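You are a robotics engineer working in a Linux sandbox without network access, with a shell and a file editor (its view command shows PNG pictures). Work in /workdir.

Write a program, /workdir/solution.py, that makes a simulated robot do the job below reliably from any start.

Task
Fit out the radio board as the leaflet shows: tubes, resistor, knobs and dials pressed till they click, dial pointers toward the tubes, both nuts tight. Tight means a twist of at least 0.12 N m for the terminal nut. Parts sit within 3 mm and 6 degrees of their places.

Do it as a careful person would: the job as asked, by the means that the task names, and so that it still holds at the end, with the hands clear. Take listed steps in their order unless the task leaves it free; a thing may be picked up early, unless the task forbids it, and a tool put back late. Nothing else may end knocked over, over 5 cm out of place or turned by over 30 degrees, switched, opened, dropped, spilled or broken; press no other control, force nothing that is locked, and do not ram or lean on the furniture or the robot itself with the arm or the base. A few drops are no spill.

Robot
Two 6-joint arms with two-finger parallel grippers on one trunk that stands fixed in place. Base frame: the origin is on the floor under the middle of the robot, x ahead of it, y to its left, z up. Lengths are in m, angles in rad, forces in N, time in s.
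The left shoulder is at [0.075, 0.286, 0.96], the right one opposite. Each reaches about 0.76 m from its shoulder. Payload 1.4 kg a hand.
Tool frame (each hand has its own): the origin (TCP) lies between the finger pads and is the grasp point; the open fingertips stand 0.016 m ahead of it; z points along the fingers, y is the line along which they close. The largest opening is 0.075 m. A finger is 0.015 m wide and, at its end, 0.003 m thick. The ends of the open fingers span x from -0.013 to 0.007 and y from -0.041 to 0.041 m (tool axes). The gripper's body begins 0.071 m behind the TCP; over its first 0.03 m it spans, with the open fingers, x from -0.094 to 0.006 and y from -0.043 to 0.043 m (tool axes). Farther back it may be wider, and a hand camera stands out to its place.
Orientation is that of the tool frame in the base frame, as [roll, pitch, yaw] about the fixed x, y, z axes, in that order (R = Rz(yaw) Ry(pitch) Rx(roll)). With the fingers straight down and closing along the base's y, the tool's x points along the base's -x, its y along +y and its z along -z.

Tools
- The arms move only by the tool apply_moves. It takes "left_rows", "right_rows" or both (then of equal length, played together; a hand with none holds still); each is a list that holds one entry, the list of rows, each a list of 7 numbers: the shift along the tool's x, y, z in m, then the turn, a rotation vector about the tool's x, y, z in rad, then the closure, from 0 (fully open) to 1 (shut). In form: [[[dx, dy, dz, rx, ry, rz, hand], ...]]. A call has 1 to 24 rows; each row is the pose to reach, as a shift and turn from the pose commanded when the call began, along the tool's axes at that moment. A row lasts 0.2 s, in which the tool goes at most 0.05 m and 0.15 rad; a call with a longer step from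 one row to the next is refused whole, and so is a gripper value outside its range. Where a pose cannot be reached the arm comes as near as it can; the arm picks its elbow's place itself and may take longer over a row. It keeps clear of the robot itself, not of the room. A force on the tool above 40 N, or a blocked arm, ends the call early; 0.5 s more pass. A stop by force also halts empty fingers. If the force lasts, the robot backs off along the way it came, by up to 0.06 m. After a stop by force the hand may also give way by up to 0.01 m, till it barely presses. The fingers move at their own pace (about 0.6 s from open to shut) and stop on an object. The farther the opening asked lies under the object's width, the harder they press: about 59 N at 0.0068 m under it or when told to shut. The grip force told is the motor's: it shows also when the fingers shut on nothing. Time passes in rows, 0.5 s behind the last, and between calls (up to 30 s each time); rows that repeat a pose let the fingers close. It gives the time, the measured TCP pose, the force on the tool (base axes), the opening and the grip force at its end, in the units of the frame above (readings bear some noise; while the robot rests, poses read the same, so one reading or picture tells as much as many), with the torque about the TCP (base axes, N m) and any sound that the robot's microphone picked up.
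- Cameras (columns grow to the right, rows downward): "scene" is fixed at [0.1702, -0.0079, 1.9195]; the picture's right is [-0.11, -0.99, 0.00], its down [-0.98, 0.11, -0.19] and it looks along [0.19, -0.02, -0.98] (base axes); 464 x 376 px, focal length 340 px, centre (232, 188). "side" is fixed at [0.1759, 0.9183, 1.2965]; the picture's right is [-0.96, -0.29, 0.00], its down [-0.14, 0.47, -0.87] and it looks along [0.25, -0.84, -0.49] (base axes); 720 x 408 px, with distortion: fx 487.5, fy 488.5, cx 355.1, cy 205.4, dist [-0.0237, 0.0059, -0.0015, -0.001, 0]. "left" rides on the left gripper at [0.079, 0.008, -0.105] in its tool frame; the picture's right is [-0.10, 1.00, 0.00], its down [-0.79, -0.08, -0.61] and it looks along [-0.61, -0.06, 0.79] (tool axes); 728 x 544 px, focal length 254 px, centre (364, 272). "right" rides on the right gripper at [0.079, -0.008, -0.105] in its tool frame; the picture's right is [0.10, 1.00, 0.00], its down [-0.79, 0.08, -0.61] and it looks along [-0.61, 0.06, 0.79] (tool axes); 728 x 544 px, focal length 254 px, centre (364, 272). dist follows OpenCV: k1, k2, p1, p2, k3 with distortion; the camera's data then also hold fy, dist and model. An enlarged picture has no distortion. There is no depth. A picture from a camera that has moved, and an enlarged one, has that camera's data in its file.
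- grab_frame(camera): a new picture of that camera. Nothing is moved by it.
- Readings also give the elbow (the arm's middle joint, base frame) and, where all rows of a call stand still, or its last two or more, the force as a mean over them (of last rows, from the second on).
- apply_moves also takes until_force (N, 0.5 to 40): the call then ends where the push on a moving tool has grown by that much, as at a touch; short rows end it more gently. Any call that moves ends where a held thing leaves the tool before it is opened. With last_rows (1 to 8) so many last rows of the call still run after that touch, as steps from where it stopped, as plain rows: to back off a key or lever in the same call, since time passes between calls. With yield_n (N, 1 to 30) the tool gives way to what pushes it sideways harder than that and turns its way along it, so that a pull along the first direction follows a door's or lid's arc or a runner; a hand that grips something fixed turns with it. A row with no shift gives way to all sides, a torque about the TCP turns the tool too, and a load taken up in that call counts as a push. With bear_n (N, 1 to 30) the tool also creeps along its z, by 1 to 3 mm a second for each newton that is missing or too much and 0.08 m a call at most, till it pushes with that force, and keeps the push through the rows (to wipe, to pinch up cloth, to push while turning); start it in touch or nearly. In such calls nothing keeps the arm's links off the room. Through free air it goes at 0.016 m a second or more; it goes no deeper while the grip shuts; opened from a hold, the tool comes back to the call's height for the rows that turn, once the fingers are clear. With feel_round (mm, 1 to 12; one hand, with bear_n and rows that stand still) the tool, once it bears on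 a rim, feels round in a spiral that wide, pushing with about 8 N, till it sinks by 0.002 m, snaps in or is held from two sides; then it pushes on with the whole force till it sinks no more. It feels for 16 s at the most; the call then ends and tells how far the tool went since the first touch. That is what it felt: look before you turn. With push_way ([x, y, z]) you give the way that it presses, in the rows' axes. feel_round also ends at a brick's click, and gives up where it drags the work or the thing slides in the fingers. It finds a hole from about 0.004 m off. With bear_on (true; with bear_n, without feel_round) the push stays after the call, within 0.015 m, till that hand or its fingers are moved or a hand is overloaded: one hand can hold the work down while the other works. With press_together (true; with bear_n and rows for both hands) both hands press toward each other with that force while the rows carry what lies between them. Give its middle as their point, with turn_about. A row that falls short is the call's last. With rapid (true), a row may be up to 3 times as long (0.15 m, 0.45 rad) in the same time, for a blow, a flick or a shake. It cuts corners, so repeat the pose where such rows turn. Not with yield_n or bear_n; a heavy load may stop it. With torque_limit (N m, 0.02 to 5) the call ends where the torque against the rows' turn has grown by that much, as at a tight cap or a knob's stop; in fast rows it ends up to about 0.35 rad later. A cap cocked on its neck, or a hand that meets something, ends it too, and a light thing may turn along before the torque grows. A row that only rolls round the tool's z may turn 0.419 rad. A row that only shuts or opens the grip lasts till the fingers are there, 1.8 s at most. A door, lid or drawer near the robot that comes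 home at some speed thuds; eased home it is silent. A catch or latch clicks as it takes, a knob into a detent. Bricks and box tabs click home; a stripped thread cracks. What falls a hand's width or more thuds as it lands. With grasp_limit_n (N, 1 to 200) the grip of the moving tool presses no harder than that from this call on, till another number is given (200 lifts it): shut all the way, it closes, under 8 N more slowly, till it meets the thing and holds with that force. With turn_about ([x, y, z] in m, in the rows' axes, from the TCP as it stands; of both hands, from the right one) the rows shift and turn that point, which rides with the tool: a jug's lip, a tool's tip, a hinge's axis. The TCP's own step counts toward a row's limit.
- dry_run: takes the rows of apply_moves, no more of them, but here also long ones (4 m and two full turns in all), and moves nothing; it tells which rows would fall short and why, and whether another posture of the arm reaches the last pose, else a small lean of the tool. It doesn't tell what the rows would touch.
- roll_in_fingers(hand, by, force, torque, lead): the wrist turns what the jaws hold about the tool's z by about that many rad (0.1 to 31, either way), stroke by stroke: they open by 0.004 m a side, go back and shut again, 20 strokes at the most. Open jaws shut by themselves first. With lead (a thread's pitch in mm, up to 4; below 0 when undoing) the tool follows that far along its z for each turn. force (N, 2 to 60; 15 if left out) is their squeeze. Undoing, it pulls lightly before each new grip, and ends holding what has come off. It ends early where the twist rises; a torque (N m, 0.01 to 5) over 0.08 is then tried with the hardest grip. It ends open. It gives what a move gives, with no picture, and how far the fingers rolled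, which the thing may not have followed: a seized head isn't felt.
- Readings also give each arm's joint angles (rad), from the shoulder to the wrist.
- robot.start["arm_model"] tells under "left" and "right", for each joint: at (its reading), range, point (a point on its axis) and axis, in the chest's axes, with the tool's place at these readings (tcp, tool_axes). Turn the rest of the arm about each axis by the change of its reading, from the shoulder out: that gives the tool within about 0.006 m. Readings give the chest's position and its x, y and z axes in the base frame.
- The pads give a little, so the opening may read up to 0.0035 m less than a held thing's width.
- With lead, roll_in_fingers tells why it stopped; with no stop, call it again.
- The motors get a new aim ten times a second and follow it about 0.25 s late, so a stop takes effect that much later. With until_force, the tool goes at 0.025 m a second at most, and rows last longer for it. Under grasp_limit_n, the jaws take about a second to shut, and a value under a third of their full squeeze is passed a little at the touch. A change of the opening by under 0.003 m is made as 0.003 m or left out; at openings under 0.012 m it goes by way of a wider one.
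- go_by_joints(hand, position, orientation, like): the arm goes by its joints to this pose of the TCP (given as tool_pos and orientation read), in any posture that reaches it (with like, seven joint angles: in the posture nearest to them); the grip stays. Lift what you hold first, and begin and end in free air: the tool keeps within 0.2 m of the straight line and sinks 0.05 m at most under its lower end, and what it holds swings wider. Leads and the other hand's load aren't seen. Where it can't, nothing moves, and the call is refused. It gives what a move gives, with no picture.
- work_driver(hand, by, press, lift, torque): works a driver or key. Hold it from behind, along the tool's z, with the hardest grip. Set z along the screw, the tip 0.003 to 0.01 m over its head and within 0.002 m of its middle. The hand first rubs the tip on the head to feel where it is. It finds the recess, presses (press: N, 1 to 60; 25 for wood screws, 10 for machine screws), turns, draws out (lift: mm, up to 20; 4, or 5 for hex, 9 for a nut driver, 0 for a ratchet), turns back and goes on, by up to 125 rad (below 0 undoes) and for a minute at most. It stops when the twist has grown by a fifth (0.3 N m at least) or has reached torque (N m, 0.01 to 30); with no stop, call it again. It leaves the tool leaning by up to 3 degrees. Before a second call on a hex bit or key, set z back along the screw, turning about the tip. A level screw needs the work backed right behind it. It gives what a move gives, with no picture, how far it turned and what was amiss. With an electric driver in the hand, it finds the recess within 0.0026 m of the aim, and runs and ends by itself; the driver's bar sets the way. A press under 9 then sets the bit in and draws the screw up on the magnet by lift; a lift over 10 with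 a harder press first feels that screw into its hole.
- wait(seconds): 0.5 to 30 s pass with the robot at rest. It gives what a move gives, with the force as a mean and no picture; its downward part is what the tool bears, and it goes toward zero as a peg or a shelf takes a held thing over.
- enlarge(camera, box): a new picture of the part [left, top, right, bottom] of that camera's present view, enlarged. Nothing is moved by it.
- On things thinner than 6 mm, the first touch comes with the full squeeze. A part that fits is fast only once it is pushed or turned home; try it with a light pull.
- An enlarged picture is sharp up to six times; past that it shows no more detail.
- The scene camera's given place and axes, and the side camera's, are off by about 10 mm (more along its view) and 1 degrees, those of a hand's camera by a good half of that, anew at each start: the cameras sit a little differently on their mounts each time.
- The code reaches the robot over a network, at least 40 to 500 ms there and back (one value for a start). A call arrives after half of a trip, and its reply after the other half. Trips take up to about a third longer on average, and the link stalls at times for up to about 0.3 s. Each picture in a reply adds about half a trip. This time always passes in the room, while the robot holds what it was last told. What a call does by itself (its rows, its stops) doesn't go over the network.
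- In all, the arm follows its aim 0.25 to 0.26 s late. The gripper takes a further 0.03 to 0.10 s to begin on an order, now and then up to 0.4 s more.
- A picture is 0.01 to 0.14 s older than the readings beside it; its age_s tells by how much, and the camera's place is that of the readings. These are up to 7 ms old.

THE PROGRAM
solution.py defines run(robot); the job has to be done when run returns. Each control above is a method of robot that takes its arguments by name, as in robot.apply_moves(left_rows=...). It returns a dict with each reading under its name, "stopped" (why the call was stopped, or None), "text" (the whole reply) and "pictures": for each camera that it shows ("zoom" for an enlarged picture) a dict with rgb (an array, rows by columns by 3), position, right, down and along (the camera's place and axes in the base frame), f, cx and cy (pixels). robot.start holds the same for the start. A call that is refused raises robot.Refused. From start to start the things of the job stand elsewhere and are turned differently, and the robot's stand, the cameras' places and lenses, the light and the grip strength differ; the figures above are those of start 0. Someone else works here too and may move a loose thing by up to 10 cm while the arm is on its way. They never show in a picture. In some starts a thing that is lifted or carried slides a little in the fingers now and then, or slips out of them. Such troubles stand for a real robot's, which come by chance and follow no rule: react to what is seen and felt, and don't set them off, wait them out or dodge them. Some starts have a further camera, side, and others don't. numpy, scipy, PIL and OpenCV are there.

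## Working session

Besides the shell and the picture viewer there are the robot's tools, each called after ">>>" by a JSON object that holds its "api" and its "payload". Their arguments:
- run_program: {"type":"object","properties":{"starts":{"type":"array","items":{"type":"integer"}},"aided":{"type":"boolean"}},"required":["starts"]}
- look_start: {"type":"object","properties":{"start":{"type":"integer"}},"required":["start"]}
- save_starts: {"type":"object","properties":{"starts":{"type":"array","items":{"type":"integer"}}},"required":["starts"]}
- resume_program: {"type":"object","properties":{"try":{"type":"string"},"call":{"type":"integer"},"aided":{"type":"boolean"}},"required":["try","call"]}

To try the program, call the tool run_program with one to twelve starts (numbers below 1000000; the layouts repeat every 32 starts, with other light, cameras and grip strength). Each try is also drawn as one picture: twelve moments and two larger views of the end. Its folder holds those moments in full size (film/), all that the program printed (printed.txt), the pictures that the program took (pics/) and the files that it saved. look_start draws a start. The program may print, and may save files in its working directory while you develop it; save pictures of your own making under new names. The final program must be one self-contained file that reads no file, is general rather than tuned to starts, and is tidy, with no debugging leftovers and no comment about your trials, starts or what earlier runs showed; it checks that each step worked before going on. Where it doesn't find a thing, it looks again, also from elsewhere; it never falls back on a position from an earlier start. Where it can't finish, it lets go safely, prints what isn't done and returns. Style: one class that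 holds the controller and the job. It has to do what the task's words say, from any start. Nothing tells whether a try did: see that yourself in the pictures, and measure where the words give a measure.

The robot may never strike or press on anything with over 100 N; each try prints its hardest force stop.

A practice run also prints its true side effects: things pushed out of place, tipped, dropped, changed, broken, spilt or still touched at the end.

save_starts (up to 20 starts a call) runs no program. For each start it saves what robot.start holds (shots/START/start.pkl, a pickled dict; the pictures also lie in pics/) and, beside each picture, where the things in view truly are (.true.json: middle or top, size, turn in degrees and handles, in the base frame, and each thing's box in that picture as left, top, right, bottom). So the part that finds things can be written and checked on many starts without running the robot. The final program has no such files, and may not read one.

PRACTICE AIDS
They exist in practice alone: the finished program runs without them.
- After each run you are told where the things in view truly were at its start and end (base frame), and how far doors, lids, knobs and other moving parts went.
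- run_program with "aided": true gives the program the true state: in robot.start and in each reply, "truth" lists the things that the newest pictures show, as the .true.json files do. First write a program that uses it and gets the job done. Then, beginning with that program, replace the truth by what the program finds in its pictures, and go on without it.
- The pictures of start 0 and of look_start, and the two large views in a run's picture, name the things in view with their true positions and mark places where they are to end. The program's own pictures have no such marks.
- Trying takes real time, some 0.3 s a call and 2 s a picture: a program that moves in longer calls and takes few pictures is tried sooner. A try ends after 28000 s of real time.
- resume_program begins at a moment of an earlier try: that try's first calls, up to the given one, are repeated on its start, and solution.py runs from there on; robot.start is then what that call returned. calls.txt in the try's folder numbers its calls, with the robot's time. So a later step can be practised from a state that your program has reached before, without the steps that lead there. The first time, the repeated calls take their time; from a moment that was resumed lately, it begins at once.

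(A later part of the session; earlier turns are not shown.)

```bash
cd /workdir && cat src/f_handle.py
```

```text
    # Handling

    def aimed(self, hand):
        return self.tool(hand, self.arms[hand].target)

    def grip(self, hand, width):
        arm = self.arms[hand]
        arm.width = width
        self.play(hand, [arm.target], arm.force)
        return self.reply[hand + "_width"]

    def has_slipped(self, hand):
        part = self.arms[hand].held
        return part is not None and self.reply[hand + "_width"] < part.kind.grip[0]

    def glide(self, hand, pose, spacing=8 * MM, force=FREE):
        """Move the tool straight to a pose."""
        self.play(hand, self.line(hand, self.aimed(hand), pose, spacing), force)

    def bear(self, hand, force, steps=3):
        """Push with a force, by aiming as far off as the soft joints give."""
        self.play(hand, [self.arms[hand].target] * steps, force)

    def close_in(self, hand, part, grasp):
        """Bring the tool by sight to a pose in a resting part's frame, going on only while it is in line."""
        back, lead = BACK_OFF, np.zeros(3)
        goal = part.pose @ grasp @ shift(z=-back)
        self.travel(hand, self.solve(hand, goal))
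        for _ in range(6):
            view = self.hide_hand(self.look(hand, corners_of(part.kind, part.pose, 8 * MM)))
            fit = self.refit(view, part.kind, part.pose)
            if fit.share < 0.33 or length(fit.pose[:3, 3] - part.pose[:3, 3]) > 12 * MM:
                raise Failed("it is no longer where it was")
            part.pose, tool = fit.pose, self.tool(hand, view.angles)
            miss = (invert(tool) @ part.pose @ grasp @ shift(z=-back))[:3, 3]
            note('  see', fit.share, back * 1e3, miss * 1e3, lead * 1e3)
            if not back and length(miss * (1, 0.6, 1)) < 1.7 * MM:
                return
            lead += 0.6 * (invert(tool) @ goal)[:3, 3] * (not back, 1, not back)
            back = max(back - 2 * BACK_OFF / 3, 0) if abs(miss[1]) < 0.6 * GAP else back
            goal = part.pose @ grasp @ shift(z=-back)
            self.glide(hand, goal @ shift(*lead))
        if back:
            raise Failed("the hand does not get in line with it")

    def drag(self, part, hand, touch, way):
        """Draw a part that no grasp reaches toward open ground, under the shut fingertips."""
        self.grip(hand, 0)
        self.close_in(hand, part, invert(part.pose) @ shift(z=2 * HOVER) @ part.pose @ touch)
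        self.glide(hand, shift(z=-2 * HOVER) @ self.aimed(hand), 1.5 * MM, (0, 0, -2.5))
        part.pose = shift(*way) @ part.pose
        self.glide(hand, shift(*way) @ self.aimed(hand), 4 * MM, (0, 0, -2.5))
        self.bear(hand, FREE)
        self.glide(hand, shift(z=LIFT) @ self.aimed(hand))
        self.leave(hand, part)

    def leave(self, hand, part):
        """A part that is left leaning or tipped settles in its own way, so its pose is no longer known."""
        part.last_seen = middle_of(part.kind, part.pose)
        if abs(np.arccos(np.clip(part.pose[2, 2], -1, 1)) - part.kind.tilts[:, 0]).min() > 2 * DEG:
            self.park(hand)
            part.pose = None

    def take(self, hand, part, grasp):
        """Close in on a part and grip it."""
        arm = self.arms[hand]
        self.grip(hand, jaws(part.kind, GAP))
        self.close_in(hand, part, grasp)
        width = self.grip(hand, 0)
        note('gripped', width * 1e3)
        if not -5 * MM < width - jaws(part.kind, 0) < 2 * MM:
            self.grip(hand, jaws(part.kind, GAP))
            raise Failed("the fingers did not close on it properly")
        arm.grasp = arm.first_grasp = centred(invert(part.pose) @ self.tool(hand))
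        arm.held, part.pose = part, None

    def pick(self, hand, part, grasp):
        """Take a part, lift it and see how it sits in the fingers."""
        self.take(hand, part, grasp)
        self.glide(hand, shift(z=LIFT) @ self.aimed(hand))
        self.see_held(hand)

    def let_go(self, hand, pose):
        """Leave the held part at this pose and draw back as far as the arm can."""
        arm = self.arms[hand]
        with suppress(Stopped):
            self.bear(hand, FREE, 2)
        part, arm.held = arm.held, None
        part.pose, part.last_seen = pose, middle_of(part.kind, pose)
        self.grip(hand, jaws(part.kind, GAP))
        try:
            self.glide(hand, self.aimed(hand) @ shift(z=-BACK_OFF))
        except Failed:
            self.withdraw(hand)

    def landing(self, hand, stopovers):
        """A pose to leave the held part in and its height over the table; as a last resort, at any tilt."""
        part = self.arms[hand].held
        anyhow = np.vstack([self.bare_places(part, tilt, 60) @ laid(part.kind, tilt) for tilt in np.arange(0, 181, 15) * DEG])
        anyhow = anyhow @ turn(Z, self.random.uniform(0, 7, len(anyhow)))
        for (poses, onward), heights in ((stopovers, (0, 3, 6, 12)), ((anyhow, 0), (0, 8, 16, 30))):
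            for height in np.multiply(heights, MM):
                pose = self.destination(hand, shift(z=height) @ poses, onward)
                if pose is not None:
                    return pose, height
        raise Failed("there is no room to put it down")

    def set_down(self, hand, stopovers=None):
        """Put the held part on the bare table, where it can be taken up well again."""
        arm, part = self.arms[hand], self.arms[hand].held
        pose, height = self.landing(hand, stopovers or self.stopovers(part))
        self.travel(hand, self.solve(hand, shift(z=LIFT) @ pose @ arm.grasp))
        try:
            self.see_held(hand)
        except Failed:
            if self.has_slipped(hand):
                raise
        self.glide(hand, shift(z=5 * MM) @ pose @ arm.grasp)
        self.glide(hand, shift(z=-1.5 * MM) @ pose @ arm.grasp, 2 * MM)
        self.let_go(hand, shift(z=-height) @ pose)
        note('down', np.arccos(pose[2, 2].clip(-1, 1)) / DEG, describe(pose @ arm.grasp), height * 1e3)
        self.leave(hand, part)

    def align(self, hand, seat, play):
        """Bring the held part by sight to a pose on the board."""
        arm, goal = self.arms[hand], self.aimed(hand)
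        for gain in (1, 0.7, 0.5, 0.5, 0.5, 0.5):
            self.ease_in(hand, goal, shift(z=-HOVER) @ goal)
            seen = self.measure(hand, seat)
            miss = to_step(invert(seen) @ settle_spin(arm.held.kind, seat, seen))
            note(' align', (seen - seat)[:3, 3] * 1e3, miss[3:] / DEG)
            if length(miss[:3]) > 25 * MM or length(miss[3:]) > 25 * DEG:
                raise Failed("it has shifted in the fingers")
            if length((seen - seat)[:3, 3] * (1, 1, 0.2)) < play and length(miss[3:] * (1, 1, 0.7)) < 1.5 * DEG:
                break
            goal = goal @ invert(arm.grasp) @ to_pose(gain * miss) @ arm.grasp
        return seen

    def probe(self, hand, spot, seat):
        """Bear on a mount with the held part, harder if it only just bites; gives how far it is off its seat."""
        for push in (4, 10):
            if spot.guided:
                self.bear(hand, (0, 0, -push), 4)
            miss = (self.measure(hand, seat) - seat)[:3, 3]
            note(' probe', miss * 1e3, self.reply[hand + '_wrist_force'], push)
            if not (spot.guided and spot.caught <= miss[2] < spot.biting):
                break
        return miss

    def enter(self, hand, spot, seat):
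        """Lower the held part into its mount; where it lands beside it, lift it and try the likeliest spot left."""
        self.travel(hand, self.solve(hand, self.board @ shift(z=spot.headroom) @ seat @ self.arms[hand].grasp))
        if spot.headroom > spot.entry + 20 * MM:
            self.align(hand, shift(z=spot.headroom) @ seat, 2.5 * MM)
        self.glide(hand, shift(z=spot.entry + HOVER - spot.headroom) @ self.aimed(hand))
        sight = (seat - invert(self.board) @ self.camera(hand))[:2, 3]
        aims, chances, lead = carry(turn(Z, np.arctan2(sight[1], sight[0])), AIMS)[:, :2], CHANCES, np.zeros(2)
        spins = list(SPINS * bool(spot.kind.extras))
        for _ in SPINS:
            aim = aims[chances.argmax()]
            seen = self.align(hand, shift(*(aim + lead), spot.entry + HOVER) @ seat @ turn(Z, spins[0]), 1 * MM)
            top = self.aimed(hand)
            self.glide(hand, shift(z=spot.lowered - (seen - seat)[2, 3]) @ top, 2 * MM)
            miss = self.probe(hand, spot, seat)
            if spot.guided and miss[2] < spot.caught and length(miss[:2]) < 4.5 * MM:
                return self.glide(hand, shift(z=-spot.lowered) @ self.aimed(hand), force=(0, 0, -4))
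            if not spot.guided and miss[2] < spot.lowered + 5.5 * MM and length(miss[:2] * (0.8, 1)) < 1.7 * MM:
                return None
            self.glide(hand, top)
            near = np.exp(-0.5 * (length(aims - miss[:2]) / MM) ** 2)
            if spot.guided and miss[2] < spot.biting:
                chances, spins = chances * (near + 0.05), spins[1:]
            else:
                chances, lead = chances * (1.1 - near), np.clip(lead + 0.6 * (aim - miss[:2]), -2.5 * MM, 2.5 * MM)
        raise Failed("it does not go into its place")

    def press(self, hand):
        """Push the held part harder and harder; tells whether it clicked."""
        for force in PUSHES:
            if "snap" not in str(self.sounds):
                with suppress(Stopped):
                    self.bear(hand, force)
                note(' press', force, self.sounds[-1], self.reply[hand + '_wrist_force'], self.reply['stopped'] and 'stop')
        return "snap" in str(self.sounds)

    def press_home(self, hand, part, seat):
        """Press the held part until it clicks. Where no click is heard, a light pull tells whether it is fast."""
        height = 0.0
        if not self.press(hand):
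            self.bear(hand, FREE)
            height = (self.measure(hand, seat) - seat)[2, 3]
            self.glide(hand, shift(z=height + 8 * MM) @ self.aimed(hand), 3 * MM)
            part.seated = (self.measure(hand, seat) - seat)[2, 3] < height + 3 * MM
            note(' pull', height * 1e3, part.seated)
            if not part.seated:
                raise Failed("it does not click")
            self.glide(hand, shift(z=-8 * MM) @ self.aimed(hand))
        self.let_go(hand, self.board @ shift(z=height) @ seat)
        if height > 1.5 * MM:
            raise Failed("it sticks short of its place")

    def insert(self, hand, part, pose):
        """Put the held part in its place, let go of it and make sure that it is there."""
        seat = invert(self.board) @ pose
        self.sounds = []
        self.enter(hand, part.place, seat)
        if part.place.snaps:
            part.seated = True
            self.press_home(hand, part, seat)
        else:
            self.let_go(hand, self.board @ seat)
            self.check_place(part, hand)
        if not part.seated:
            raise Failed("it does not sit right")

    def press_again(self, part):
        """Take a part that sticks in its mount anew, and press it home."""
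        options = [(cost, hand, grasp) for hand in SIDE for grasp, cost in zip(*self.holds(hand, part, part.pose))]
        if not options:
            raise Failed("no grasp reaches it")
        _, hand, grasp = min(options, key=first_of)
        seat = invert(self.board) @ part.pose
        seat[2, 3] = part.place.seat[2, 3]
        self.sounds = []
        self.take(hand, part, grasp)
        self.press_home(hand, part, seat)

    # Tightening

    def plan_strokes(self, part):
        """The hand, and its grasps in clockwise order, that give the longest free stroke round a nut."""
        seat, best = self.board @ part.place.seat, (0, None, None)
        for hand in SIDE:
            obstacles = self.obstacles(hand, without=part)
            for lean in np.arange(-0.6, 1.1, 0.1):
                grasps = (shift(z=part.kind.grip[1:].mean()) @ pointing(-np.arange(NOTCHES) * 2 * np.pi / NOTCHES, lean)
                          @ shift(2.5 * MM, 0, -8.5 * MM))
                free = sum(self.rate_poses(hand, shift(z=depth) @ seat @ grasps, obstacles, jaws(part.kind, 4 * MM))
                           for depth in (0, -THREAD, LIFT)) < 15
                runs = np.array([np.roll(free, -k) for k in range(NOTCHES // 2)]).cumprod(0).sum(0)
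                merit = (runs.max() - 3) * (1 - 0.3 * abs(lean))
                if merit > best[0]:
                    best = merit, hand, np.roll(grasps, -runs.argmax(), 0)[:runs.max()]
        if best[1] is None:
            raise Failed("there is no room to turn it")
        note('strokes', best[1], len(best[2]), describe(seat @ best[2][len(best[2]) // 2]))
        return best[1:]

    def sweep(self, hand, poses):
        """Pass through these tool poses; gives the twist about the vertical that is felt at the end."""
        angles = self.solve(hand, poses)
        if np.isnan(angles).any(1).all():
            raise Failed("the way leads out of reach")
        self.play(hand, angles[~np.isnan(angles).any(1)])
        return self.reply[hand + "_ft_torque"][2]

    def tighten(self, part):
        """Run a nut down in a light grip, which slips once it is seated, and then pull it tight in a hard one."""
        hand, grasps = self.plan_strokes(part)
        loose, middle = jaws(part.kind, 4 * MM), len(grasps) // 2
        seat = self.board @ part.place.seat
        part.pose = shift(z=part.pose[2, 3] - seat[2, 3]) @ seat
        self.grip(hand, loose)
        self.travel(hand, self.solve(hand, shift(z=LIFT) @ part.pose @ grasps[middle]))
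        self.glide(hand, shift(z=12 * MM) @ part.pose @ grasps[middle])
        self.glide(hand, self.see_seated(part, hand)[1] @ grasps[middle])
        self.sweep(hand, self.aimed(hand) @ invert(grasps[middle]) @ grasps[:middle][::-1])
        advance, idle, passes = PITCH * (len(grasps) - 1) / NOTCHES, [], 0
        for stroke in range(int(1.8 * THREAD / advance) + 4):
            if stroke % round(PITCH / advance) == 0:
                error, pose = self.see_seated(part, hand)
                if error is None:
                    raise Failed("it does not show on its post")
                part.pose, pose = part.pose @ shift(z=error[2, 3]), pose @ shift(z=error[2, 3])
            nearly_down = len(idle) > 1 and seat[2, 3] - part.pose[2, 3] > THREAD - 1.2 * MM
            way = pose @ shift(z=-np.linspace(0, advance, len(grasps))) @ grasps
            self.grip(hand, jaws(part.kind, -1.8 * MM))
            idle.append(self.sweep(hand, way[:-2] if nearly_down else way))
            if nearly_down:
                twist = self.pull_tight(hand, pose, way[-3], np.median(idle))
                passes = passes + 1 + (twist > AMPLE_TWIST) if twist > TWIST else 0
            note(' stroke', stroke, (seat - part.pose)[2, 3] * 1e3, idle[-1], passes, self.reply[hand + '_width'])
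            self.grip(hand, loose)
            if passes >= 4:
                return self.glide(hand, shift(z=LIFT) @ self.aimed(hand))
            if not passes:
                part.pose, pose = part.pose @ shift(z=-advance), pose @ shift(z=-advance)
            self.sweep(hand, way[-3 if nearly_down else -1::-1])
        raise Failed("it does not get tight")

    def pull_tight(self, hand, pose, tool, idle):
        """Turn a nut on by small steps in the hardest grip; gives the highest twist that it has borne."""
        self.grip(hand, 0)
        highest = 0.0
        for angle in np.arange(3, 16, 3) * DEG:
            twist = self.sweep(hand, pose @ turn(Z, [-angle, -angle]) @ invert(pose) @ tool) - idle
            note('  twist', twist, self.sounds[-1])
            highest = max(highest, twist)
            if highest > AMPLE_TWIST or (angle > 5 * DEG and highest < 0.4 * TWIST):
                break
        return highest
```

```bash
cd /workdir && cat src/e_find.py; sed -n 1,140p src/b_model.py
```

```text
    # Finding things

    def survey(self):
        """Views of the whole table from both hands."""
        views = []
        for hand in SIDE:
            for outlook in OUTLOOKS:
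                angles = self.solve(hand, outlook_pose(hand, *outlook))
                if not np.isnan(angles).any() and self.clearances(hand, angles, self.obstacles(hand)).min() > 15 * MM:
                    self.travel(hand, angles)
                    views.append(self.hide_hand(self.look(hand, box=WIDE)))
        return views

    def view_of(self, points, elevation, distance, earlier, shunned=np.zeros(3)):
        """Go and look at these points from about this elevation, not from a shunned side nor as in the earlier views."""
        middle = points.mean(0)

        def cost(rays):
            alike = sum(np.maximum(unit(rays) @ unit(view.pose[:3, 3] - middle) - 0.75, 0) for view in earlier)
            return (2 * abs(np.arcsin(unit(rays)[:, 2]) - elevation) + 4 * length(rays) + 6 * alike
                    + 3 * np.maximum(unit(rays) @ shunned, 0))

        _, angles, hand = min((self.vantage(hand, middle, cost, distance) for hand in SIDE), key=first_of)
        if angles is None:
            raise Failed("there is no place to look from")
        self.travel(hand, angles)
        return self.hide_hand(self.look(hand, points))

    def search(self, views, parts, least):
        """Find in these views where the given parts lie, if they show with at least this merit; tells whether all do."""
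        fixed = self.walls + [place_block(self.board, BOARD_BLOCKS[0])]
        for view in views:
            view.wood, view.usual = wood_map(view, self.table, fixed + self.racks)
        maps = {height * MM: tint_maps(views, height * MM) for height in (7, 17, 35, 60)}
        for kind_of_part in KINDS.values():
            lost = [part for part in parts if part.kind is kind_of_part]
            if lost:
                taken = fixed + [item for part in self.parts if part.pose is not None
                                 for item in blocks_of(part.kind, part.pose)]
                poses = search_parts(views, maps, kind_of_part, self.table, taken, self.doubt, len(lost), least)
                # Those nearest to the row of sockets go first, before tall tubes stand beside them.
                poses.sort(key=lambda pose: length(((invert(self.board) @ pose)[:2, 3] - (0, 0.1)) * (0.4, 1)))
                for part, pose in zip(lost, poses):
                    part.pose, part.last_seen = pose, middle_of(part.kind, pose)
                note('found', kind_of_part.name, [middle_of(kind_of_part, pose) * 1e3 for pose in poses])
        return all(part.pose is not None for part in parts)

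    def calibrate_scene(self):
        """Correct the fixed camera's pose by how it sees the board."""
        whole = to_view(self.robot.start["pictures"]["scene"])
        middle, size = project(whole, self.board[:3, 3]), np.array(whole.clear.shape[::-1])
        corner = np.clip(middle - size / 5, 0, 0.6 * size)
        box = np.round(np.r_[corner, corner + 0.4 * size], 2).tolist()
        view = to_view(self.robot.enlarge(camera="scene", box=box)["pictures"]["zoom"])
        fit = search_board(view, [self.board] + spot_board(view))
        note('scene', fit and (fit.share, S(invert(self.board) @ fit.pose)))
        close = fit and abs(heading_of(invert(self.board) @ fit.pose)) < 10 * DEG
        self.scene_pose = self.board @ invert(fit.pose) @ whole.pose if close else whole.pose

    def overview(self):
        """The fixed camera's view of the table, with both arms parked."""
        for hand in SIDE:
            self.park(hand)
        view = to_view(self.robot.grab_frame(camera="scene")["pictures"]["scene"])
        view.pose = self.scene_pose
        for hand in SIDE:
            for centre, radius in zip(*self.balls(hand, PARKED, OPENING)):
                hide(view, square_round(centre, radius))
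        return view

    def take_stock(self):
        """Calibrate the arms and find the board, its surroundings and the parts."""
        for hand, arm in self.arms.items():
            arm.width = 0.0
            self.play(hand, [PARKED])
        for hand in SIDE:
            self.calibrate_arm(hand)
        self.calibrate_scene()
        views = self.survey()
        self.walls, self.racks, self.table = spot_furniture(views, self.board)
        self.doubt = 0.15 * np.clip(length(MAP - self.board[:3, 3]) / 0.1 - 5.2, 0, 1.5)
        self.search(views, self.parts, 0.4)
        self.scene = self.overview()

    def examine(self, part):
        """Look closely at a loose part, from several sides if need be; tells whether it is really there."""
        kind_of_part, views, surest = part.kind, [], 1.0
        for remaining in (2, 1, 0):
            # A coil's pins show from low down, and not from its top end.
            elevation, shunned = (24, part.pose[:3, 2] * (1, 1, 0)) if kind_of_part.extras else (55, np.zeros(3))
            views.append(self.view_of(corners_of(kind_of_part, part.pose, 20 * MM), elevation * DEG, (0.16, 0.4), views, shunned))
            middle = shift(*middle_of(kind_of_part, part.pose))
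            fits = [max((check_part(views, kind_of_part, shift(*shake) @ middle @ turn(Z, end) @ invert(middle) @ part.pose)
                         for shake in np.array([(0, 0), (1, 0), (-1, 0), (0, 1), (0, -1)]) * 9 * MM), key=first_of)
                    for end in ((0,) if is_upright(part.pose) else (0, np.pi))]
            if kind_of_part.extras:
                fits = [fit for fit in fits if not any(is_reversed(view, kind_of_part, fit[1]) for view in views)] or fits
            share, pose = fits[-1] if fits[-1][0] > fits[0][0] + 0.06 else fits[0]
            spins = kind_of_part.period and pose[2, 2] > -0.3
            if spins and share > 0.5:
                lead, spun = max((find_spin(views[-1], kind_of_part, self.refit(views[-1], kind_of_part, near).pose)
                                  for good, near in fits if good > 0.8 * share), key=first_of)
                surest, pose = (lead, spun) if lead > surest else (surest, pose)
            note('examine', views[-1].hand, [fit[0] for fit in fits], surest, (middle_of(kind_of_part, pose) - middle[:3, 3]) * 1e3, pose[:3, 2] @ part.pose[:3, 2])
            if share > 0.45:
                part.pose, part.last_seen = pose, middle_of(kind_of_part, pose)
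                if share > (0.56 if len(views) > 1 else 0.66) and (surest > 3 or not spins or not remaining):
                    return True
            elif len(views) > 1 or share < 0.3:
                break
        return False

    def likely_places(self, part):
        """Sets of points to search for a lost part: what has turned up and where it was, round there, then anywhere."""
        if part.last_seen is not None:
            known = [item for other in self.parts if other.pose is not None for item in blocks_of(other.kind, other.pose)]
            unexplained = self.arrivals * (np.min([gap_to(known, MAP + (0, 0, z)) for z in (0.01, 0.04)], 0) > 5 * MM)
            note('arrivals', [point * 1e3 for point in spot_arrivals(unexplained, part.kind)])
            below = np.r_[part.last_seen[:2], TABLE]
            yield spot_arrivals(unexplained, part.kind) + [below]
            views = []
            for _ in range(3):
                views.append(self.view_of(square_round(below, 0.13), 70 * DEG, (0.28, 0.45), views))
            if self.search(views, [part], 0.5):
                yield [part.last_seen]
        for _ in range(3):
            if self.search(self.survey(), [part], 0.3):
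                yield [part.last_seen]

    def views_round(self, point, reach):
        """Views of a point from up to three sides, well above whatever may lie there."""
        views, self.reserved = [], [block(shift(*point[:2], TABLE), 0, 0, 0, 0.045, 0.16)]
        with suppress(Failed):
            for elevation in (60, 42, 42):
                views.append(self.view_of(square_round(np.r_[point[:2], TABLE + 0.025], reach), elevation * DEG, (0.18, 0.4), views))
        self.reserved = []
        return views

    def identify(self, part, points):
        """Tells whether a part lies near one of these points, in whatever way. A doubtful pose has to show twice."""
        kind_of_part, part.pose = part.kind, None
        things = [item for item in self.things() if not any(item is rack for rack in self.racks)]
        leads = [(0.6, point, np.inf, 2) for point in points]
        while leads:
            _, point, earlier, looks_left = leads.pop(np.argmax([lead[0] for lead in leads]))
            self.doubt += 0.06 * (length((MAP - point)[..., :2]) < 0.035) * looks_left
            views = self.views_round(point, 0.6 * kind_of_part.height + 0.035)
            share, pose = find_pose(views, kind_of_part, point, things, self.racks) if len(views) > 1 else (0, None)
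            note('identify', point * 1e3, share, pose is not None and (middle_of(part.kind, pose) * 1e3, np.arccos(pose[2, 2].clip(-1, 1)) / DEG))
            if share > 0.42:
                point, spine = middle_of(kind_of_part, pose), carry(pose, kind_of_part.balls[:, :3])
                if share > 0.7 or (share > 0.53 and abs(spine - earlier).max() < 6 * MM):
                    part.pose, part.last_seen = pose, point
                    return True
                leads += [(share, point, spine, looks_left - 1)] if looks_left else []
        return False

    def find_again(self, part):
        """Search for a lost part; tells whether it was found."""
        for points in self.likely_places(part):
            if part.pose is not None and self.examine(part):
                return True
            if self.identify(part, points):
                if part.kind.period:
                    self.examine(part)
                return True
        return False

    def watch_table(self, needed=None):
        """Take a new overview and search for all loose parts that have left their places; one may be needed now."""
        before, self.scene = self.scene, self.overview()
        change, fresh = compare_views(before, self.scene)
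        self.arrivals = sample(fresh, map_pixels(self.scene, TABLE + 0.02)) * self.table
        loose = [part for part in self.parts if not part.seated and part.last_seen is not None and part is not needed]
        gone = [part for part in loose
                if part.pose is None or (change_on(self.scene, change, part) > 0.008 and not self.examine(part))]
        note('watch', [part.kind.name for part in gone])
        for part in gone:
            part.pose = None
        if needed and not self.find_again(needed):
            raise Failed("it is not to be found")
        for part in gone:
            if not self.find_again(part):
                part.last_seen = None

    def locate(self, part):
        """Make sure where and how a loose part lies."""
        if part.pose is None or not self.examine(part):
            part.pose = None
            self.watch_table(part)

    def refit(self, view, kind_of_part, pose):
        """Fit a resting part closely, near a known pose."""
        return fit_part(view, kind_of_part, pose, resting(kind_of_part, pose, 4, 1, 0.4, 6), (7, 4, 2, 1), 0.3 * MM)

    def fit_board(self, view):
        """The board's pose as it shows in a view, whatever may hide some of it."""
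        arm, clear = self.arms[view.hand], view.clear.copy()
        self.hide_hand(view)
        for part in self.parts:
            pose = self.tool(view.hand, view.angles) @ invert(arm.grasp) if part is arm.held else part.pose
            for item in [] if pose is None else blocks_of(part.kind, pose):
                hide(view, block_points(item))
        for spread, reaches in ((3, (6, 3, 1.5, 0.8, 0.5)), (8, (14, 9, 6, 3, 1.5, 0.8, 0.5))):
            fit = fit_edges([view], board_edges, self.board, certainty(spread, spread, 2, 0.4, 0.4, spread / 6), reaches)
            note('  board', S(invert(self.board) @ fit.pose), fit.share, fit.count)
            if fit.share > 0.35 or fit.sought < 40:
                view.clear = clear
                if fit.share <= 0.35:
                    return self.board
                if length((fit.pose - self.board)[:2, 3]) > 7 * MM:
                    self.move_board(fit.pose)
                return fit.pose
        self.board_lost = True
        raise Failed("the board does not show where it was")

    def see_held(self, hand, around=None):
        """Measure how the part sits in the fingers, in a view that also shows the surroundings of a point."""
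        arm = self.arms[hand]
        kind_of_part = arm.held.kind
        points = corners_of(kind_of_part, self.tool(hand) @ invert(arm.grasp), 8 * MM)
        view = self.look(hand, points if around is None else np.vstack([points, square_round(around, 0.06)]))
        tool, taken = self.tool(hand, view.angles), invert(arm.first_grasp)

        def fit_near(along, slide=6.0, swivel=8.0, reaches=(12, 7, 4, 2, 1, 0.6)):
            return fit_part(view, kind_of_part, tool @ taken @ shift(z=along),
                            reframe(certainty(slide, 1.5, slide, 0.7, swivel, 0.7), taken), reaches, 0.3 * MM)

        steady, slid = fit_near(0, 1.5, 0.6, (4, 2, 1, 0.6)), fit_near(0)
        for far in map(fit_near, (-12 * MM, 12 * MM) if steady.share < 0.65 else ()):
            slid = far if far.share > max(slid.share, 0.72) else slid
        # A loose fit always finds a few edges more; the farther it has strayed, the more it has to gain.
        strayed = abs(to_step(invert(steady.pose) @ slid.pose)[:5] / (4 * MM, 4 * MM, 6 * MM, 4 * DEG, 4 * DEG)).max()
        fit = slid if slid.share > steady.share + np.interp(strayed, (0.5, 1), (0.07, 0.16)) else steady
        lead, spun = find_spin(view, kind_of_part, fit.pose) if len(kind_of_part.marks) else (0, fit.pose)
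        spin = heading_of(invert(fit.pose) @ spun)
        spin = turn(Z, -spin * (0.4 if abs(spin) < 7 * DEG else 1) * (lead > 8))
        note('  held', S(arm.first_grasp @ invert(tool) @ fit.pose @ invert(spin)), (steady.share, slid.share), lead, kind_of_part.name)
        if fit.share < 0.33:
            raise Failed("it does not show in the fingers")
        arm.grasp = spin @ invert(fit.pose) @ tool
        arm.first_grasp = arm.grasp if fit is slid else spin @ arm.first_grasp
        return view

    def posture_to_show(self, hand):
        """Motor angles that turn the foot of the held part toward the camera of the other, parked hand."""
        arm, draw, count = self.arms[hand], self.random.uniform, 60000
        camera, foot = self.camera(OTHER[hand], PARKED), invert(arm.grasp)
        rays = unit(np.c_[draw(-1.15, 1.15, count), draw(-0.85, -0.2, count), np.ones(count)])
        tools = shift(*carry(camera, rays * draw(0.2, 0.34, (count, 1))).T) @ to_pose(
            np.c_[0 * rays, Rotation.random(count, self.random).as_rotvec()]) @ arm.grasp
        angles, sight = self.solve(hand, tools), unit((arm.grasp @ invert(tools) @ camera)[:, :3, 3])
        costs = (6 * abs(np.arccos(-sight[:, 2]) - 35 * DEG) + 0.4 * length(angles - arm.target)
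                 + np.exp(-np.minimum(angles - LOWEST, HIGHEST - angles) / 0.12).sum(1))
        best = np.argsort(costs)[:np.isfinite(costs).sum()]
        best = best[self.clearances(hand, angles[best], self.obstacles(hand)).min(1) > 18 * MM][:300]
        if not len(best):
            raise Failed("there is no room to show its pins")
        lines, balls = carry(foot, sight[best, None] * np.linspace(0.02, 0.2, 10)[:, None]), hand_balls(arm.width)
        hidden = (length(lines[:, :, None] - balls[:, :3]) - balls[:, 3]).min((1, 2)) < 8 * MM
        return angles[best[np.argmin(hidden)]]

    def see_pins(self, hand):
        """Measure the spin of a held coil with the other hand's camera: from its own, the coil hides its pins."""
        arm = self.arms[hand]
        kind_of_part, reversals = arm.held.kind, 0
        for _ in range(4):
            self.travel(hand, self.posture_to_show(hand))
            pose = self.tool(hand) @ invert(arm.grasp)
            view = self.hide_hand(self.look(OTHER[hand], corners_of(kind_of_part, pose, 15 * MM)))
            fit = fit_edges([view], lambda eye: solid_edges(kind_of_part.solid, eye, np.array(SHINY), 1.5 * MM), pose,
                            resting(kind_of_part, pose, 6, 6, 2, 2), (14, 9, 5, 3, 1.5, 1), 0.3 * MM)
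            lead, spun = max((find_spin(view, kind_of_part, fit.pose @ shift(z=along * MM)) for along in (0, -0.75, -1.5)),
                             key=first_of)
            spin = turn(Z, -heading_of(invert(pose) @ spun))
            note('pins', S(invert(pose) @ fit.pose), fit.share, lead, heading_of(spin) / DEG)
            if fit.share > 0.4 and lead > 4:
                arm.grasp, arm.first_grasp = spin @ arm.grasp, spin @ arm.first_grasp
                return
            reversals += fit.share > 0.4 and is_reversed(view, kind_of_part, fit.pose)
            if reversals > 2:
                arm.grasp, arm.first_grasp = END_FOR_END @ arm.grasp, END_FOR_END @ arm.first_grasp
                raise Failed("it is held the wrong way round")
        raise Failed("its pins do not show")

    def measure(self, hand, seat):
        """Where the held part is, in the board's frame."""
        view = self.see_held(hand, (self.board @ seat)[:3, 3])
        return invert(self.fit_board(view)) @ self.tool(hand, view.angles) @ invert(self.arms[hand].grasp)

    def see_seated(self, part, hand=None, elevation=45 * DEG):
        """How far a part on the board is off its known pose, and that pose, as this hand or a fresh view shows it."""
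        points = np.vstack([square_round(part.pose[:3, 3], 0.06), corners_of(part.kind, part.pose, 5 * MM)])
        view = self.hide_hand(self.look(hand, points)) if hand else self.view_of(points, elevation, (0.16, 0.4), [])
        seat = invert(self.board) @ part.pose
        expected = self.fit_board(view) @ seat
        # The mount holds it from the sides, which settles what one view leaves open.
        fit = fit_part(view, part.kind, expected, resting(part.kind, expected, 1, 3, 1.5, 3), (6, 3, 1.5, 1), 0.2 * MM)
        note('seated', S(invert(expected) @ fit.pose), fit.share)
        return invert(expected) @ fit.pose if fit.share > 0.3 else None, expected

    def check_place(self, part, hand=None):
        """Look whether a part that nothing holds down sits in its place: with this hand, and then from lower down."""
        part.pose = self.board @ part.place.seat
        for witness, elevation, highest in ((hand, 45, 2.5 * MM), (None, 30, 3.5 * MM)):
            error, _ = self.see_seated(part, witness, elevation * DEG)
            if error is not None and error[2, 3] < highest and length(error[:2, 3]) < 4.5 * MM and error[2, 2] > np.cos(5 * DEG):
                part.seated, part.last_seen = True, middle_of(part.kind, part.pose)
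                return
        part.pose = None


# Colours are square roots of RGB. Shiny surfaces take any colour, so they have none.
BLACK, WHITE, CREAM = (0.25, 0.25, 0.25), (0.95, 0.92, 0.88), (0.9, 0.85, 0.72)
MAHOGANY = (0.55, 0.42, 0.38)
BRASS, AMBER, COPPER, YELLOW = (0.72, 0.58, 0.3), (0.82, 0.56, 0.25), (0.75, 0.45, 0.28), (0.95, 0.8, 0.3)
GREEN, RED, BLUE = (0.42, 0.65, 0.42), (0.8, 0.38, 0.36), (0.42, 0.52, 0.78)
SHINY = (np.nan,) * 3


def turned(*outline):
    """Solid of revolution from nodes (radius mm, height mm, colour up to the next node)."""
    outline = outline if outline[0][1] == outline[1][1] else ((0, *outline[0][1:]), *outline)
    nodes = np.array([node[:2] for node in outline]) * MM
    return SimpleNamespace(nodes=nodes, colours=np.array([node[2] for node in outline[:-1]]),
                           radius=nodes[:, 0].max(), height=nodes[:, 1].max())


def outer_radius(solid, heights):
    rising = solid.nodes[:solid.nodes[:, 1].argmax() + 1]
    return np.interp(heights, rising[:, 1], rising[:, 0], left=0, right=0)


def is_hidden(solid, points, eye):
    sight = points[:, None] + unit(eye - points)[:, None] * np.geomspace(0.002, 0.08, 14)[:, None]
    return (length(sight[..., :2]) < outer_radius(solid, sight[..., 2]) - 0.3 * MM).any(1)


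def solid_edges(solid, eye, backdrop, spacing=2 * MM):
    """Visible edges of a turned solid as rows of point, tangent and contrast (right minus left)."""
    nodes, colours = solid.nodes, solid.colours
    slopes = np.diff(nodes, axis=0)
    normals = unit(slopes[:, ::-1] * (1, -1))
    distance, bearing = np.hypot(eye[0], eye[1]), np.arctan2(eye[1], eye[0])
    rows = [np.zeros((0, 9))]
    for k in range(1, len(slopes)):
        radius, height = nodes[k]
        angle = np.linspace(0, 2 * np.pi, max(8, int(2 * np.pi * radius / spacing)), endpoint=False)
        below, above = normals[k - 1:k + 1] @ [distance * np.cos(angle - bearing) - radius,
                                               np.full_like(angle, eye[2] - height)] > 0
        convex = slopes[k - 1, 0] * slopes[k, 1] > slopes[k - 1, 1] * slopes[k, 0]
        painted = not np.array_equal(colours[k - 1], colours[k], equal_nan=True)
        contrast = np.where(below[:, None], colours[k - 1], backdrop) - np.where(above[:, None], colours[k], backdrop)
        tangent = np.c_[-np.sin(angle), np.cos(angle), 0 * angle]
        ring = np.c_[radius * np.cos(angle), radius * np.sin(angle), height + 0 * angle, tangent, contrast]
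        rows.append(ring[(below & above & painted) | ((below != above) & convex)])
    for k in np.flatnonzero(normals[:, 0] > 0.1):
        cosine = normals[k] @ (nodes[k] - (0, eye[2])) / (normals[k, 0] * distance + 1e-12)
        count = round(length(slopes[k]) / spacing)
        if abs(cosine) < 1 and count:
            radius, height = (nodes[k] + (np.arange(count)[:, None] + 0.5) / count * slopes[k]).T
            for side in (-1, 1):
                angle = bearing + side * np.arccos(cosine)
                out = np.array([np.cos(angle), np.sin(angle)])
                shared = np.r_[side * unit(np.r_[slopes[k, 0] * out, slopes[k, 1]]), backdrop - colours[k]]
                rows.append(np.c_[radius[:, None] * out, height, np.tile(shared, (count, 1))])
    edges = np.vstack(rows)
    return edges[~is_hidden(solid, edges[:, :3], eye)]


def outline_edges(corners, contrast, count=3):
    """Edges of a flat mark whose corners (mm) run counter-clockwise; contrast is outside minus inside."""
    corners = np.array(corners, float) * MM
    sides = np.roll(corners, -1, 0) - corners
    return np.array([np.r_[corner + side * share, unit(side), contrast] for corner, side in zip(corners, sides)
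                     for share in np.linspace(0, 1, count + 2)[1:-1] if length(side) > 2 * MM])


def carry_edges(pose, edges):
    return np.c_[carry(pose, edges[:, :3]), edges[:, 3:6] @ pose[:3, :3].T, edges[:, 6:]]


# The board. Its frame lies in the middle of its top, x along it, y toward the tubes.
TABLE = 0.74
BOARD_TOP = 0.0243
SOCKETS = [(x, 64) for x in (-140, -70, 0, 70, 140)]
COIL_PLACES = [(-105, 0), (0, 0), (105, 0)]
SHAFTS = [(-113, -70), (113, -70), (-50, -62), (50, -62)]
POSTS = [(-168, -4), (-168, -66)]
CLIPS = (159.7, -35.8)
SOCKET = turned((22.8, 0, BLACK), (22.8, 3.3, BLACK), (21.6, 4.5, BLACK), (18.7, 4.5, SHINY), (18.7, 19.7, CREAM),
                (15.3, 19.7, BLACK), (15.3, 4, BLACK))
SHAFT = turned((8.3, 0, SHINY), (8.3, 2.6, WHITE), (7.8, 3.3, WHITE), (3, 3.3, BRASS), (3, 12.9, BRASS), (1.7, 14.4, BRASS),
               (0, 14.4, BRASS))
POST = turned((8.9, 0, BLACK), (8.9, 6.5, BLACK), (8, 7.5, BLACK), (2.8, 7.5, BRASS), (2.8, 17, BRASS), (1.9, 18.6, BRASS),
              (0, 18.6, BRASS))
COIL_BASE = {colour: turned((20.7, 0, CREAM), (20.8, 7.5, CREAM), (19.2, 9.7, CREAM), (18.2, 9.7, colour),
                            (13.5, 9.7, CREAM), (0, 9.7, CREAM)) for colour in (GREEN, RED, BLUE)}
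PIN_HOLE = turned((4, 9.7, CREAM), (2.5, 9.7, BLACK), (0, 9.7, BLACK))
FIXTURES = ([(SOCKET, x, y) for x, y in SOCKETS] + [(SHAFT, x, y) for x, y in SHAFTS] + [(POST, x, y) for x, y in POSTS]
            + [(COIL_BASE[colour], x, y) for colour, (x, y) in zip((GREEN, RED, BLUE), COIL_PLACES)]
            + [(PIN_HOLE, x + pin, y) for x, y in COIL_PLACES for pin in (-8, 8)])
PRINT = np.subtract(MAHOGANY, WHITE)
POINTER_MARK = outline_edges([(0, 24.2, 0), (4, 32.8, 0), (-4, 32.8, 0)], PRINT)
TICK_MARK = outline_edges([(0.4, 26.5, 0), (0.4, 30, 0), (-0.4, 30, 0), (-0.4, 26.5, 0)], PRINT, 1)
MARKS = np.vstack([carry_edges(shift(x * MM, -62 * MM) @ turn(Z, 15 * DEG * k), TICK_MARK if k else POINTER_MARK)
                   for x in (-50, 50) for k in range(-5, 6)])


def board_edges(eye):
    return np.vstack([MARKS] + [carry_edges(shift(x * MM, y * MM), solid_edges(
        solid, eye - (x * MM, y * MM, 0), MAHOGANY, 4 * MM)) for solid, x, y in FIXTURES])


def to_view(picture):
    """A picture's colours, its camera as told and a mask of the pixels that may be used."""
    pose = shift(*picture["position"])
    pose[:3, :3] = Rotation.from_matrix(np.array([picture[key] for key in ("right", "down", "along")]).T).as_matrix()
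    clear = np.zeros(picture["rgb"].shape[:2], np.uint8)
    clear[3:-3, 3:-3] = 255
    return SimpleNamespace(pose=pose, focal=picture["f"], centre=np.array([picture["cx"], picture["cy"]]), clear=clear,
                           image=np.sqrt(picture["rgb"].astype(np.float32) / 255 + 0.01), smoothed={})


def project(view, points):
    """Picture coordinates of points; those behind the camera land far outside."""
    local = (points - view.pose[:3, 3]) @ view.pose[:3, :3]
    return local[..., :2] / np.maximum(local[..., 2:], 1e-4) * view.focal + view.centre - 0.5


def eye_in(view, pose):
    return (invert(pose) @ view.pose[:, 3])[:3]


def sample(image, pixels):
    pixels = np.clip(pixels, -9, 9999).astype(np.float32)
    return cv2.remap(image, pixels[..., 0], pixels[..., 1], cv2.INTER_LINEAR)


def blur(image, sigma):
    return cv2.GaussianBlur(image, (0, 0), sigma)


def blurred(view, sigma):
    """The view's image, smoothed by about so many pixels."""
    level = round(2 * np.log2(max(sigma, 0.7)))
    if level not in view.smoothed:
        view.smoothed[level] = blur(view.image, 2 ** (level / 2))
    return view.smoothed[level]
```

```bash
cd /workdir && sed -n 225,430p src/b_model.py
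```

```text
    """Scores and poses on the table, best first, at which maps are high at given offsets (map, x, y)."""
    best, turns = np.zeros(MAP_X.shape), np.zeros(MAP_X.shape)
    for yaw in yaws:
        terms = terms_at(yaw)
        offsets = np.round(carry(turn(Z, yaw), np.array([(x, y, 0) for _, x, y in terms])) / CELL).astype(int)
        score = sum(np.roll(term[0], -offset[:2], (0, 1)) for term, offset in zip(terms, offsets)) / len(terms)
        turns[score > best], best = yaw, np.maximum(best, score)
    best, matches = best * allowed, []
    for _ in range(count):
        at = np.unravel_index(best.argmax(), best.shape)
        matches.append((best[at], shift(*MAP[at]) @ turn(Z, turns[at])))
        best[length(MAP - MAP[at]) < 0.025] = 0
    return matches


def spot_board(view):
    """Likely board poses, best first: where dark sockets, pale coil bases and washers lie in their pattern."""
    grey = np.log(view.image.mean(-1))
    patterns = []
    for places, radius, height, sign in ((SOCKETS, 15, 14, -1), (COIL_PLACES, 20, 10, 1), (SHAFTS, 8, 3, 1)):
        pixels = map_pixels(view, TABLE + BOARD_TOP + height * MM)
        above, cells = sample(grey, pixels), radius * MM / CELL
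        blob = sign * (blur(above, 0.5 * cells) - blur(above, 1.1 * cells))
        slope = np.hypot(*np.gradient(blur(above, 0.8 * cells))) * cells
        evidence = np.clip((blob - slope) / 0.06, 0, 1) * (sample(view.clear, pixels) == 255)
        patterns += [(blur(cv2.dilate(evidence, np.ones((5, 5))), 1.5), x * MM, y * MM) for x, y in places]
    in_reach = (MAP_X < 0.68) & (abs(MAP_Y) < 0.35)
    return [shift(z=BOARD_TOP) @ pose for _, pose in match(lambda _: patterns, np.arange(0, 360, 2) * DEG, in_reach, 4)]


def search_board(view, guesses):
    """Fit the board from rough guesses, shaking them a little until one fit is convincing."""
    shakes = np.random.default_rng(0).normal(size=(8, 6)) * np.repeat([4 * MM, 2.5 * DEG], 3) * (1, 1, 2, 1, 1, 0.3)
    best = None
    for shake in [np.zeros(6), *shakes]:
        for guess in guesses:
            fit = fit_edges([view], board_edges, guess @ to_pose(shake), certainty(15, 15, 15, 3, 3, 3),
                            (9, 7, 5, 4, 3, 2, 1.5, 1))
            if best is None or fit.count > best.count:
                best = fit
            if best.share > 0.48 and best.count > 60:
                return best
    return best if best.share > 0.38 and best.count > 60 else None


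def tool_pose(hand, angles, errors):
    """True tool pose of an arm with these errors at these motor angles."""
    bent = angles + errors[:6] + errors[6:12] * weight_torques(angles)
    return foot_pose(hand, errors) @ chain(bent)[-1]


def foot_pose(hand, errors):
    return shift(0.06, 0.3 * SIDE[hand], 0.96) @ to_pose(errors[12:18])


def camera_mount(hand, errors):
    return MOUNT[hand] @ to_pose(errors[18:24])


NO_ERRORS = np.zeros(24)


def block(pose, half_x, half_y, bottom, top, radius=0.0):
    """Obstacle: an upright box in the pose's frame, widened by a radius; a cylinder where the box is thin."""
    return invert(pose @ shift(z=(bottom + top) / 2)), np.array([half_x, half_y, (top - bottom) / 2]), radius


def distance_to(obstacles, points):
    """Distance from each point to the table or the nearest obstacle; those far from it are left out."""
    flat = points.reshape(-1, 3)
    columns, nearest = np.ascontiguousarray(flat.T, np.float32), flat[:, 2] - TABLE
    for inverse, half, radius in obstacles:
        centre = -inverse[:3, 3] @ inverse[:3, :3]
        reach = half @ abs(inverse[:3, :3]) + radius + 0.05
        near = np.flatnonzero(columns[2] < np.float32(centre[2] + reach[2]))
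        for axis in (Y, X):
            near = near[abs(columns[axis, near] - centre[axis]) < reach[axis]]
        if len(near):
            x, y, z = abs(inverse[:3, :3] @ columns[:, near] + inverse[:3, 3:]) - half[:, None]
            side = np.hypot(np.maximum(x, 0), np.maximum(y, 0)) + np.minimum(np.maximum(x, y), 0) - radius
            outside = np.hypot(np.maximum(side, 0), np.maximum(z, 0))
            nearest[near] = np.minimum(nearest[near], outside + np.minimum(np.maximum(side, z), 0))
    return nearest.reshape(points.shape[:-1])


# Balls that cover a finger (x, z, radius) and the rest of the hand (x, y, z, radius).
FINGER_BALLS = np.array([
    (4.5, 14.5, 1.6), (-5.5, 14.5, 1.6), (4, 8, 2.2), (-12, 7, 2.2), (3, 0, 3), (-7, 0, 3), (-19, 0, 3), (2, -9, 4),
    (-12, -11, 4), (-28, -9, 4), (1, -20, 5.5), (-19, -23, 6), (-38, -19, 5), (-1, -33, 8), (-30, -36, 8),
    (-52, -31, 6), (-4, -51, 11), (-25, -52, 11), (-48, -50, 11), (-70, -48, 10), (-91, -55, 10)]) * MM
HAND_BALLS = np.array(
    [(x, y, -75, 18) for x in (-80, -44, -8) for y in (-32, 0, 32)] + [(-44, 0, z, 34) for z in (-105, -135, -166)]
    + [(-84, 0, -100, 18), (0, 0, -113, 12), (28, 0, -114, 12), (56, 0, -115, 14), (88, 0, -117, 23)]) * MM
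LINK_BALLS = {3: np.array([(0, 0, 0, 42), (-55, 0, 74, 38), (-55, 0, 35, 32)]) * MM,
              2: np.array([(-60, 0, 185, 34), (-60, 0, 125, 34)]) * MM}


def hand_balls(width):
    x, z, radius = FINGER_BALLS.T
    return np.vstack([np.c_[x, side * (width / 2 + radius), z, radius] for side in (-1, 1)] + [HAND_BALLS])


def place_block(pose, item):
    return item[0] @ invert(pose), item[1], item[2]


def peg(x, y, radius, top, bottom=0):
    return block(shift(x * MM, y * MM), 0, 0, bottom * MM, top * MM, radius * MM)


CLIP_BLOCKS = [block(shift((CLIPS[0] + x) * MM, (CLIPS[1] + y) * MM), 2.9 * MM, half * MM, 0, top * MM)
               for x in (-17, 17) for y, half, top in ((-6.8, 1.4, 13.2), (6.8, 1.4, 13.2), (0, 8, 7.5))]
BOARD_BLOCKS = ([block(shift(), 0.19, 0.1, -BOARD_TOP, 0)] + CLIP_BLOCKS
                + [peg(x, y, 20, 20) for x, y in SOCKETS] + [peg(x, y, 21.5, 10) for x, y in COIL_PLACES]
                + [peg(x, y, 3, 14.5) for x, y in SHAFTS] + [peg(x, y, 3, 18.6) for x, y in POSTS]
                + [peg(x, y, 9, 7.5) for x, y in POSTS])


# The parts. Their frames lie in the middle of their feet, z along their axes.
def kind(name, solid, bands, grip, looks, rests, tilts, extras=(), marks=np.zeros((0, 9)), period=0.0):
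    """A kind of part, covered by bands and held by its grip band; each is radius, bottom and top in mm.

    Rests are the poses in which it is laid out. Tilts (degrees) are all at which it stays on a level top,
    each with how far off it may be let go. Extras are further solids with their x in mm.
    The period is the turn after which it looks the same.
    """
    balls = [(0, 0, height, radius) for radius, bottom, top in bands for height in
             np.linspace(bottom + min(radius, top - bottom) / 2, top - min(radius, top - bottom) / 2, 3)]
    return SimpleNamespace(name=name, solid=solid, extras=extras, marks=marks, period=period, grip=np.array(grip) * MM,
                           looks=looks, rests=rests, tilts=np.array(list(tilts.items())) * DEG,
                           blocks=[peg(0, 0, radius, top, bottom) for radius, bottom, top in bands],
                           balls=np.array(balls) * MM, height=bands[-1][2] * MM, radius=max(bands)[0] * MM)


def lying(middle, radius, tilt=90):
    """Rest pose of a part on its side, this far along its axis over the origin."""
    return shift(z=radius * MM) @ turn(Y, tilt * DEG) @ shift(z=-middle * MM)


def laid(kind_of_part, tilt):
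    """Pose of a part that touches a level top at this tilt, with its middle over the origin."""
    tilt = np.asarray(tilt, float)
    radius, height = np.vstack([kind_of_part.solid.nodes] + [solid.nodes + (abs(x) * MM, 0)
                                                             for solid, x in kind_of_part.extras]).T
    lowest = (height * np.cos(tilt)[..., None] - radius * abs(np.sin(tilt))[..., None]).min(-1)
    return shift(-kind_of_part.height / 2 * np.sin(tilt), 0, -lowest) @ turn(Y, tilt)


UPRIGHT, IN_RACK, ANY_GREY = shift(), shift(z=5 * MM), "dark grey pale"


def tube(name, colour, tints):
    return kind(name, turned((14.3, 0, BLACK), (15, 0.8, BLACK), (15, 25, BLACK), (14.2, 25, colour), (19.1, 55, colour),
                             (19.1, 71, colour), (12.5, 84.5, colour), (6, 88.7, colour), (0, 90, colour)),
                [(15, 0, 30), (19.2, 30, 90)], (19.1, 55, 71),
                [(8, "dark grey"), (18, "dark grey"), (40, tints), (58, tints), (76, tints)],
                [lying(45, 18.2, 86), UPRIGHT, IN_RACK], {86: 0, 0: 0})


def coil(name, colour):
    return kind(name, turned((14.8, 8.5, BLACK), (14.8, 14.7, colour), (15.3, 15.3, colour), (15.3, 48.6, colour),
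                             (14.8, 49.1, BLACK), (14.8, 54.8, BLACK), (13.4, 56.2, BLACK), (11.8, 56.2, colour),
                             (0, 56.2, colour)),
                [(10, 0, 9), (15, 9, 56)], (15, 20, 54), [(along, name.split()[0]) for along in (23, 32, 41)],
                [UPRIGHT, lying(32, 15)], {90: 0, 0: 0, 180: 0}, [(PIN, -8), (PIN, 8)], period=np.pi)


PIN = turned((1.35, 0, SHINY), (2, 1.1, SHINY), (2, 8.5, SHINY))
DIAL_MARKS = np.vstack([
    outline_edges([(0, 13, 24.3), (-4.7, -7.2, 24.3), (4.7, -7.2, 24.3)], np.subtract(BLACK, WHITE), 10),
    outline_edges([(0.6, 16, 6.8), (0.6, 23, 3.4), (-0.6, 23, 3.4), (-0.6, 16, 6.8)], np.subtract(BLACK, WHITE))])
# The kinds that are easiest to tell come first.
KINDS = {k.name: k for k in (
    coil("green coil", GREEN), coil("red coil", RED), coil("blue coil", BLUE), tube("amber tube", AMBER, "amber"),
    kind("can", turned((0, 0, BLACK), (22.5, 0, COPPER), (24.5, 0, COPPER), (24.3, 63.5, COPPER), (23.7, 65.3, COPPER),
                       (22, 66, COPPER), (0, 66, COPPER)), [(24.5, 0, 66)], (24.5, 15, 63),
         [(8, "copper"), (30, "copper amber"), (60, "copper amber pale grey")], [UPRIGHT], {0: 15, 90: 15, 180: 0}),
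    kind("dial", turned((24, 0, BLACK), (24, 2.5, BLACK), (14.7, 7, BLACK), (14.7, 21.5, BLACK), (14, 23.3, BLACK),
                        (12.2, 24, BLACK), (0, 24, BLACK)), [(24, 0, 4), (19, 0, 6), (14.7, 6, 24)], (15, 8, 22),
         [(9, "dark grey")], [UPRIGHT], {0: 48, 116: 12, 180: 0}, marks=DIAL_MARKS, period=2 * np.pi),
    tube("silvered tube", SHINY, ANY_GREY),
    kind("knob", turned((0, 0, BLACK), (3.2, 0, CREAM), (12.45, 0, CREAM), (12.4, 17, CREAM), (11.4, 18.8, CREAM),
                        (9.7, 19.5, CREAM), (0, 19.5, CREAM)), [(12.5, 0, 19.5)], (12.5, 2, 17.5),
         [(9, "pale grey"), (17, "pale grey")], [UPRIGHT], {0: 32, 90: 22, 180: 0}),
    kind("nut", turned((0, 0, BLACK), (3.3, 0, BRASS), (7.8, 0, BRASS), (7.8, 4.5, BRASS), (11.3, 4.5, BRASS),
                       (11.3, 12, BRASS), (10.6, 13, BRASS), (3.3, 13, BLACK), (0, 13, BLACK)), [(11.5, 0, 13)],
         (11.4, 4.5, 13), [(9, "yellow amber pale grey")], [UPRIGHT], {0: 25, 90: 20, 180: 0}),
    kind("resistor", turned((5, 0, SHINY), (5, 7.2, YELLOW), (5, 36.8, SHINY), (5, 44, SHINY), (0, 44, SHINY)),
         [(5, 0, 44)], (5, 10, 34), [(3, ANY_GREY), (12, "yellow"), (22, "yellow"), (32, "yellow"), (41, ANY_GREY)],
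         [lying(22, 5)], {90: 0}))}


def telling_edges(kind_of_part, eye):
    """Visible edges that tell how a part is spun about its axis; marks seen at a grazing angle do not."""
    marks = kind_of_part.marks[unit(eye - kind_of_part.marks[:, :3])[:, 2] > 0.22]
    edges = np.vstack([marks] + [carry_edges(shift(x * MM), solid_edges(
        solid, eye - (x * MM, 0, 0), np.array(SHINY), 0.75 * MM)) for solid, x in kind_of_part.extras])
    return edges[~is_hidden(kind_of_part.solid, edges[:, :3], eye)]


def part_edges(kind_of_part, eye):
    return np.vstack([solid_edges(kind_of_part.solid, eye, np.array(SHINY), 1.5 * MM), telling_edges(kind_of_part, eye)])


def find_spin(view, kind_of_part, pose):
    """By how much the spin at which a part's pins or marks show best beats any other, and the pose so spun."""
```

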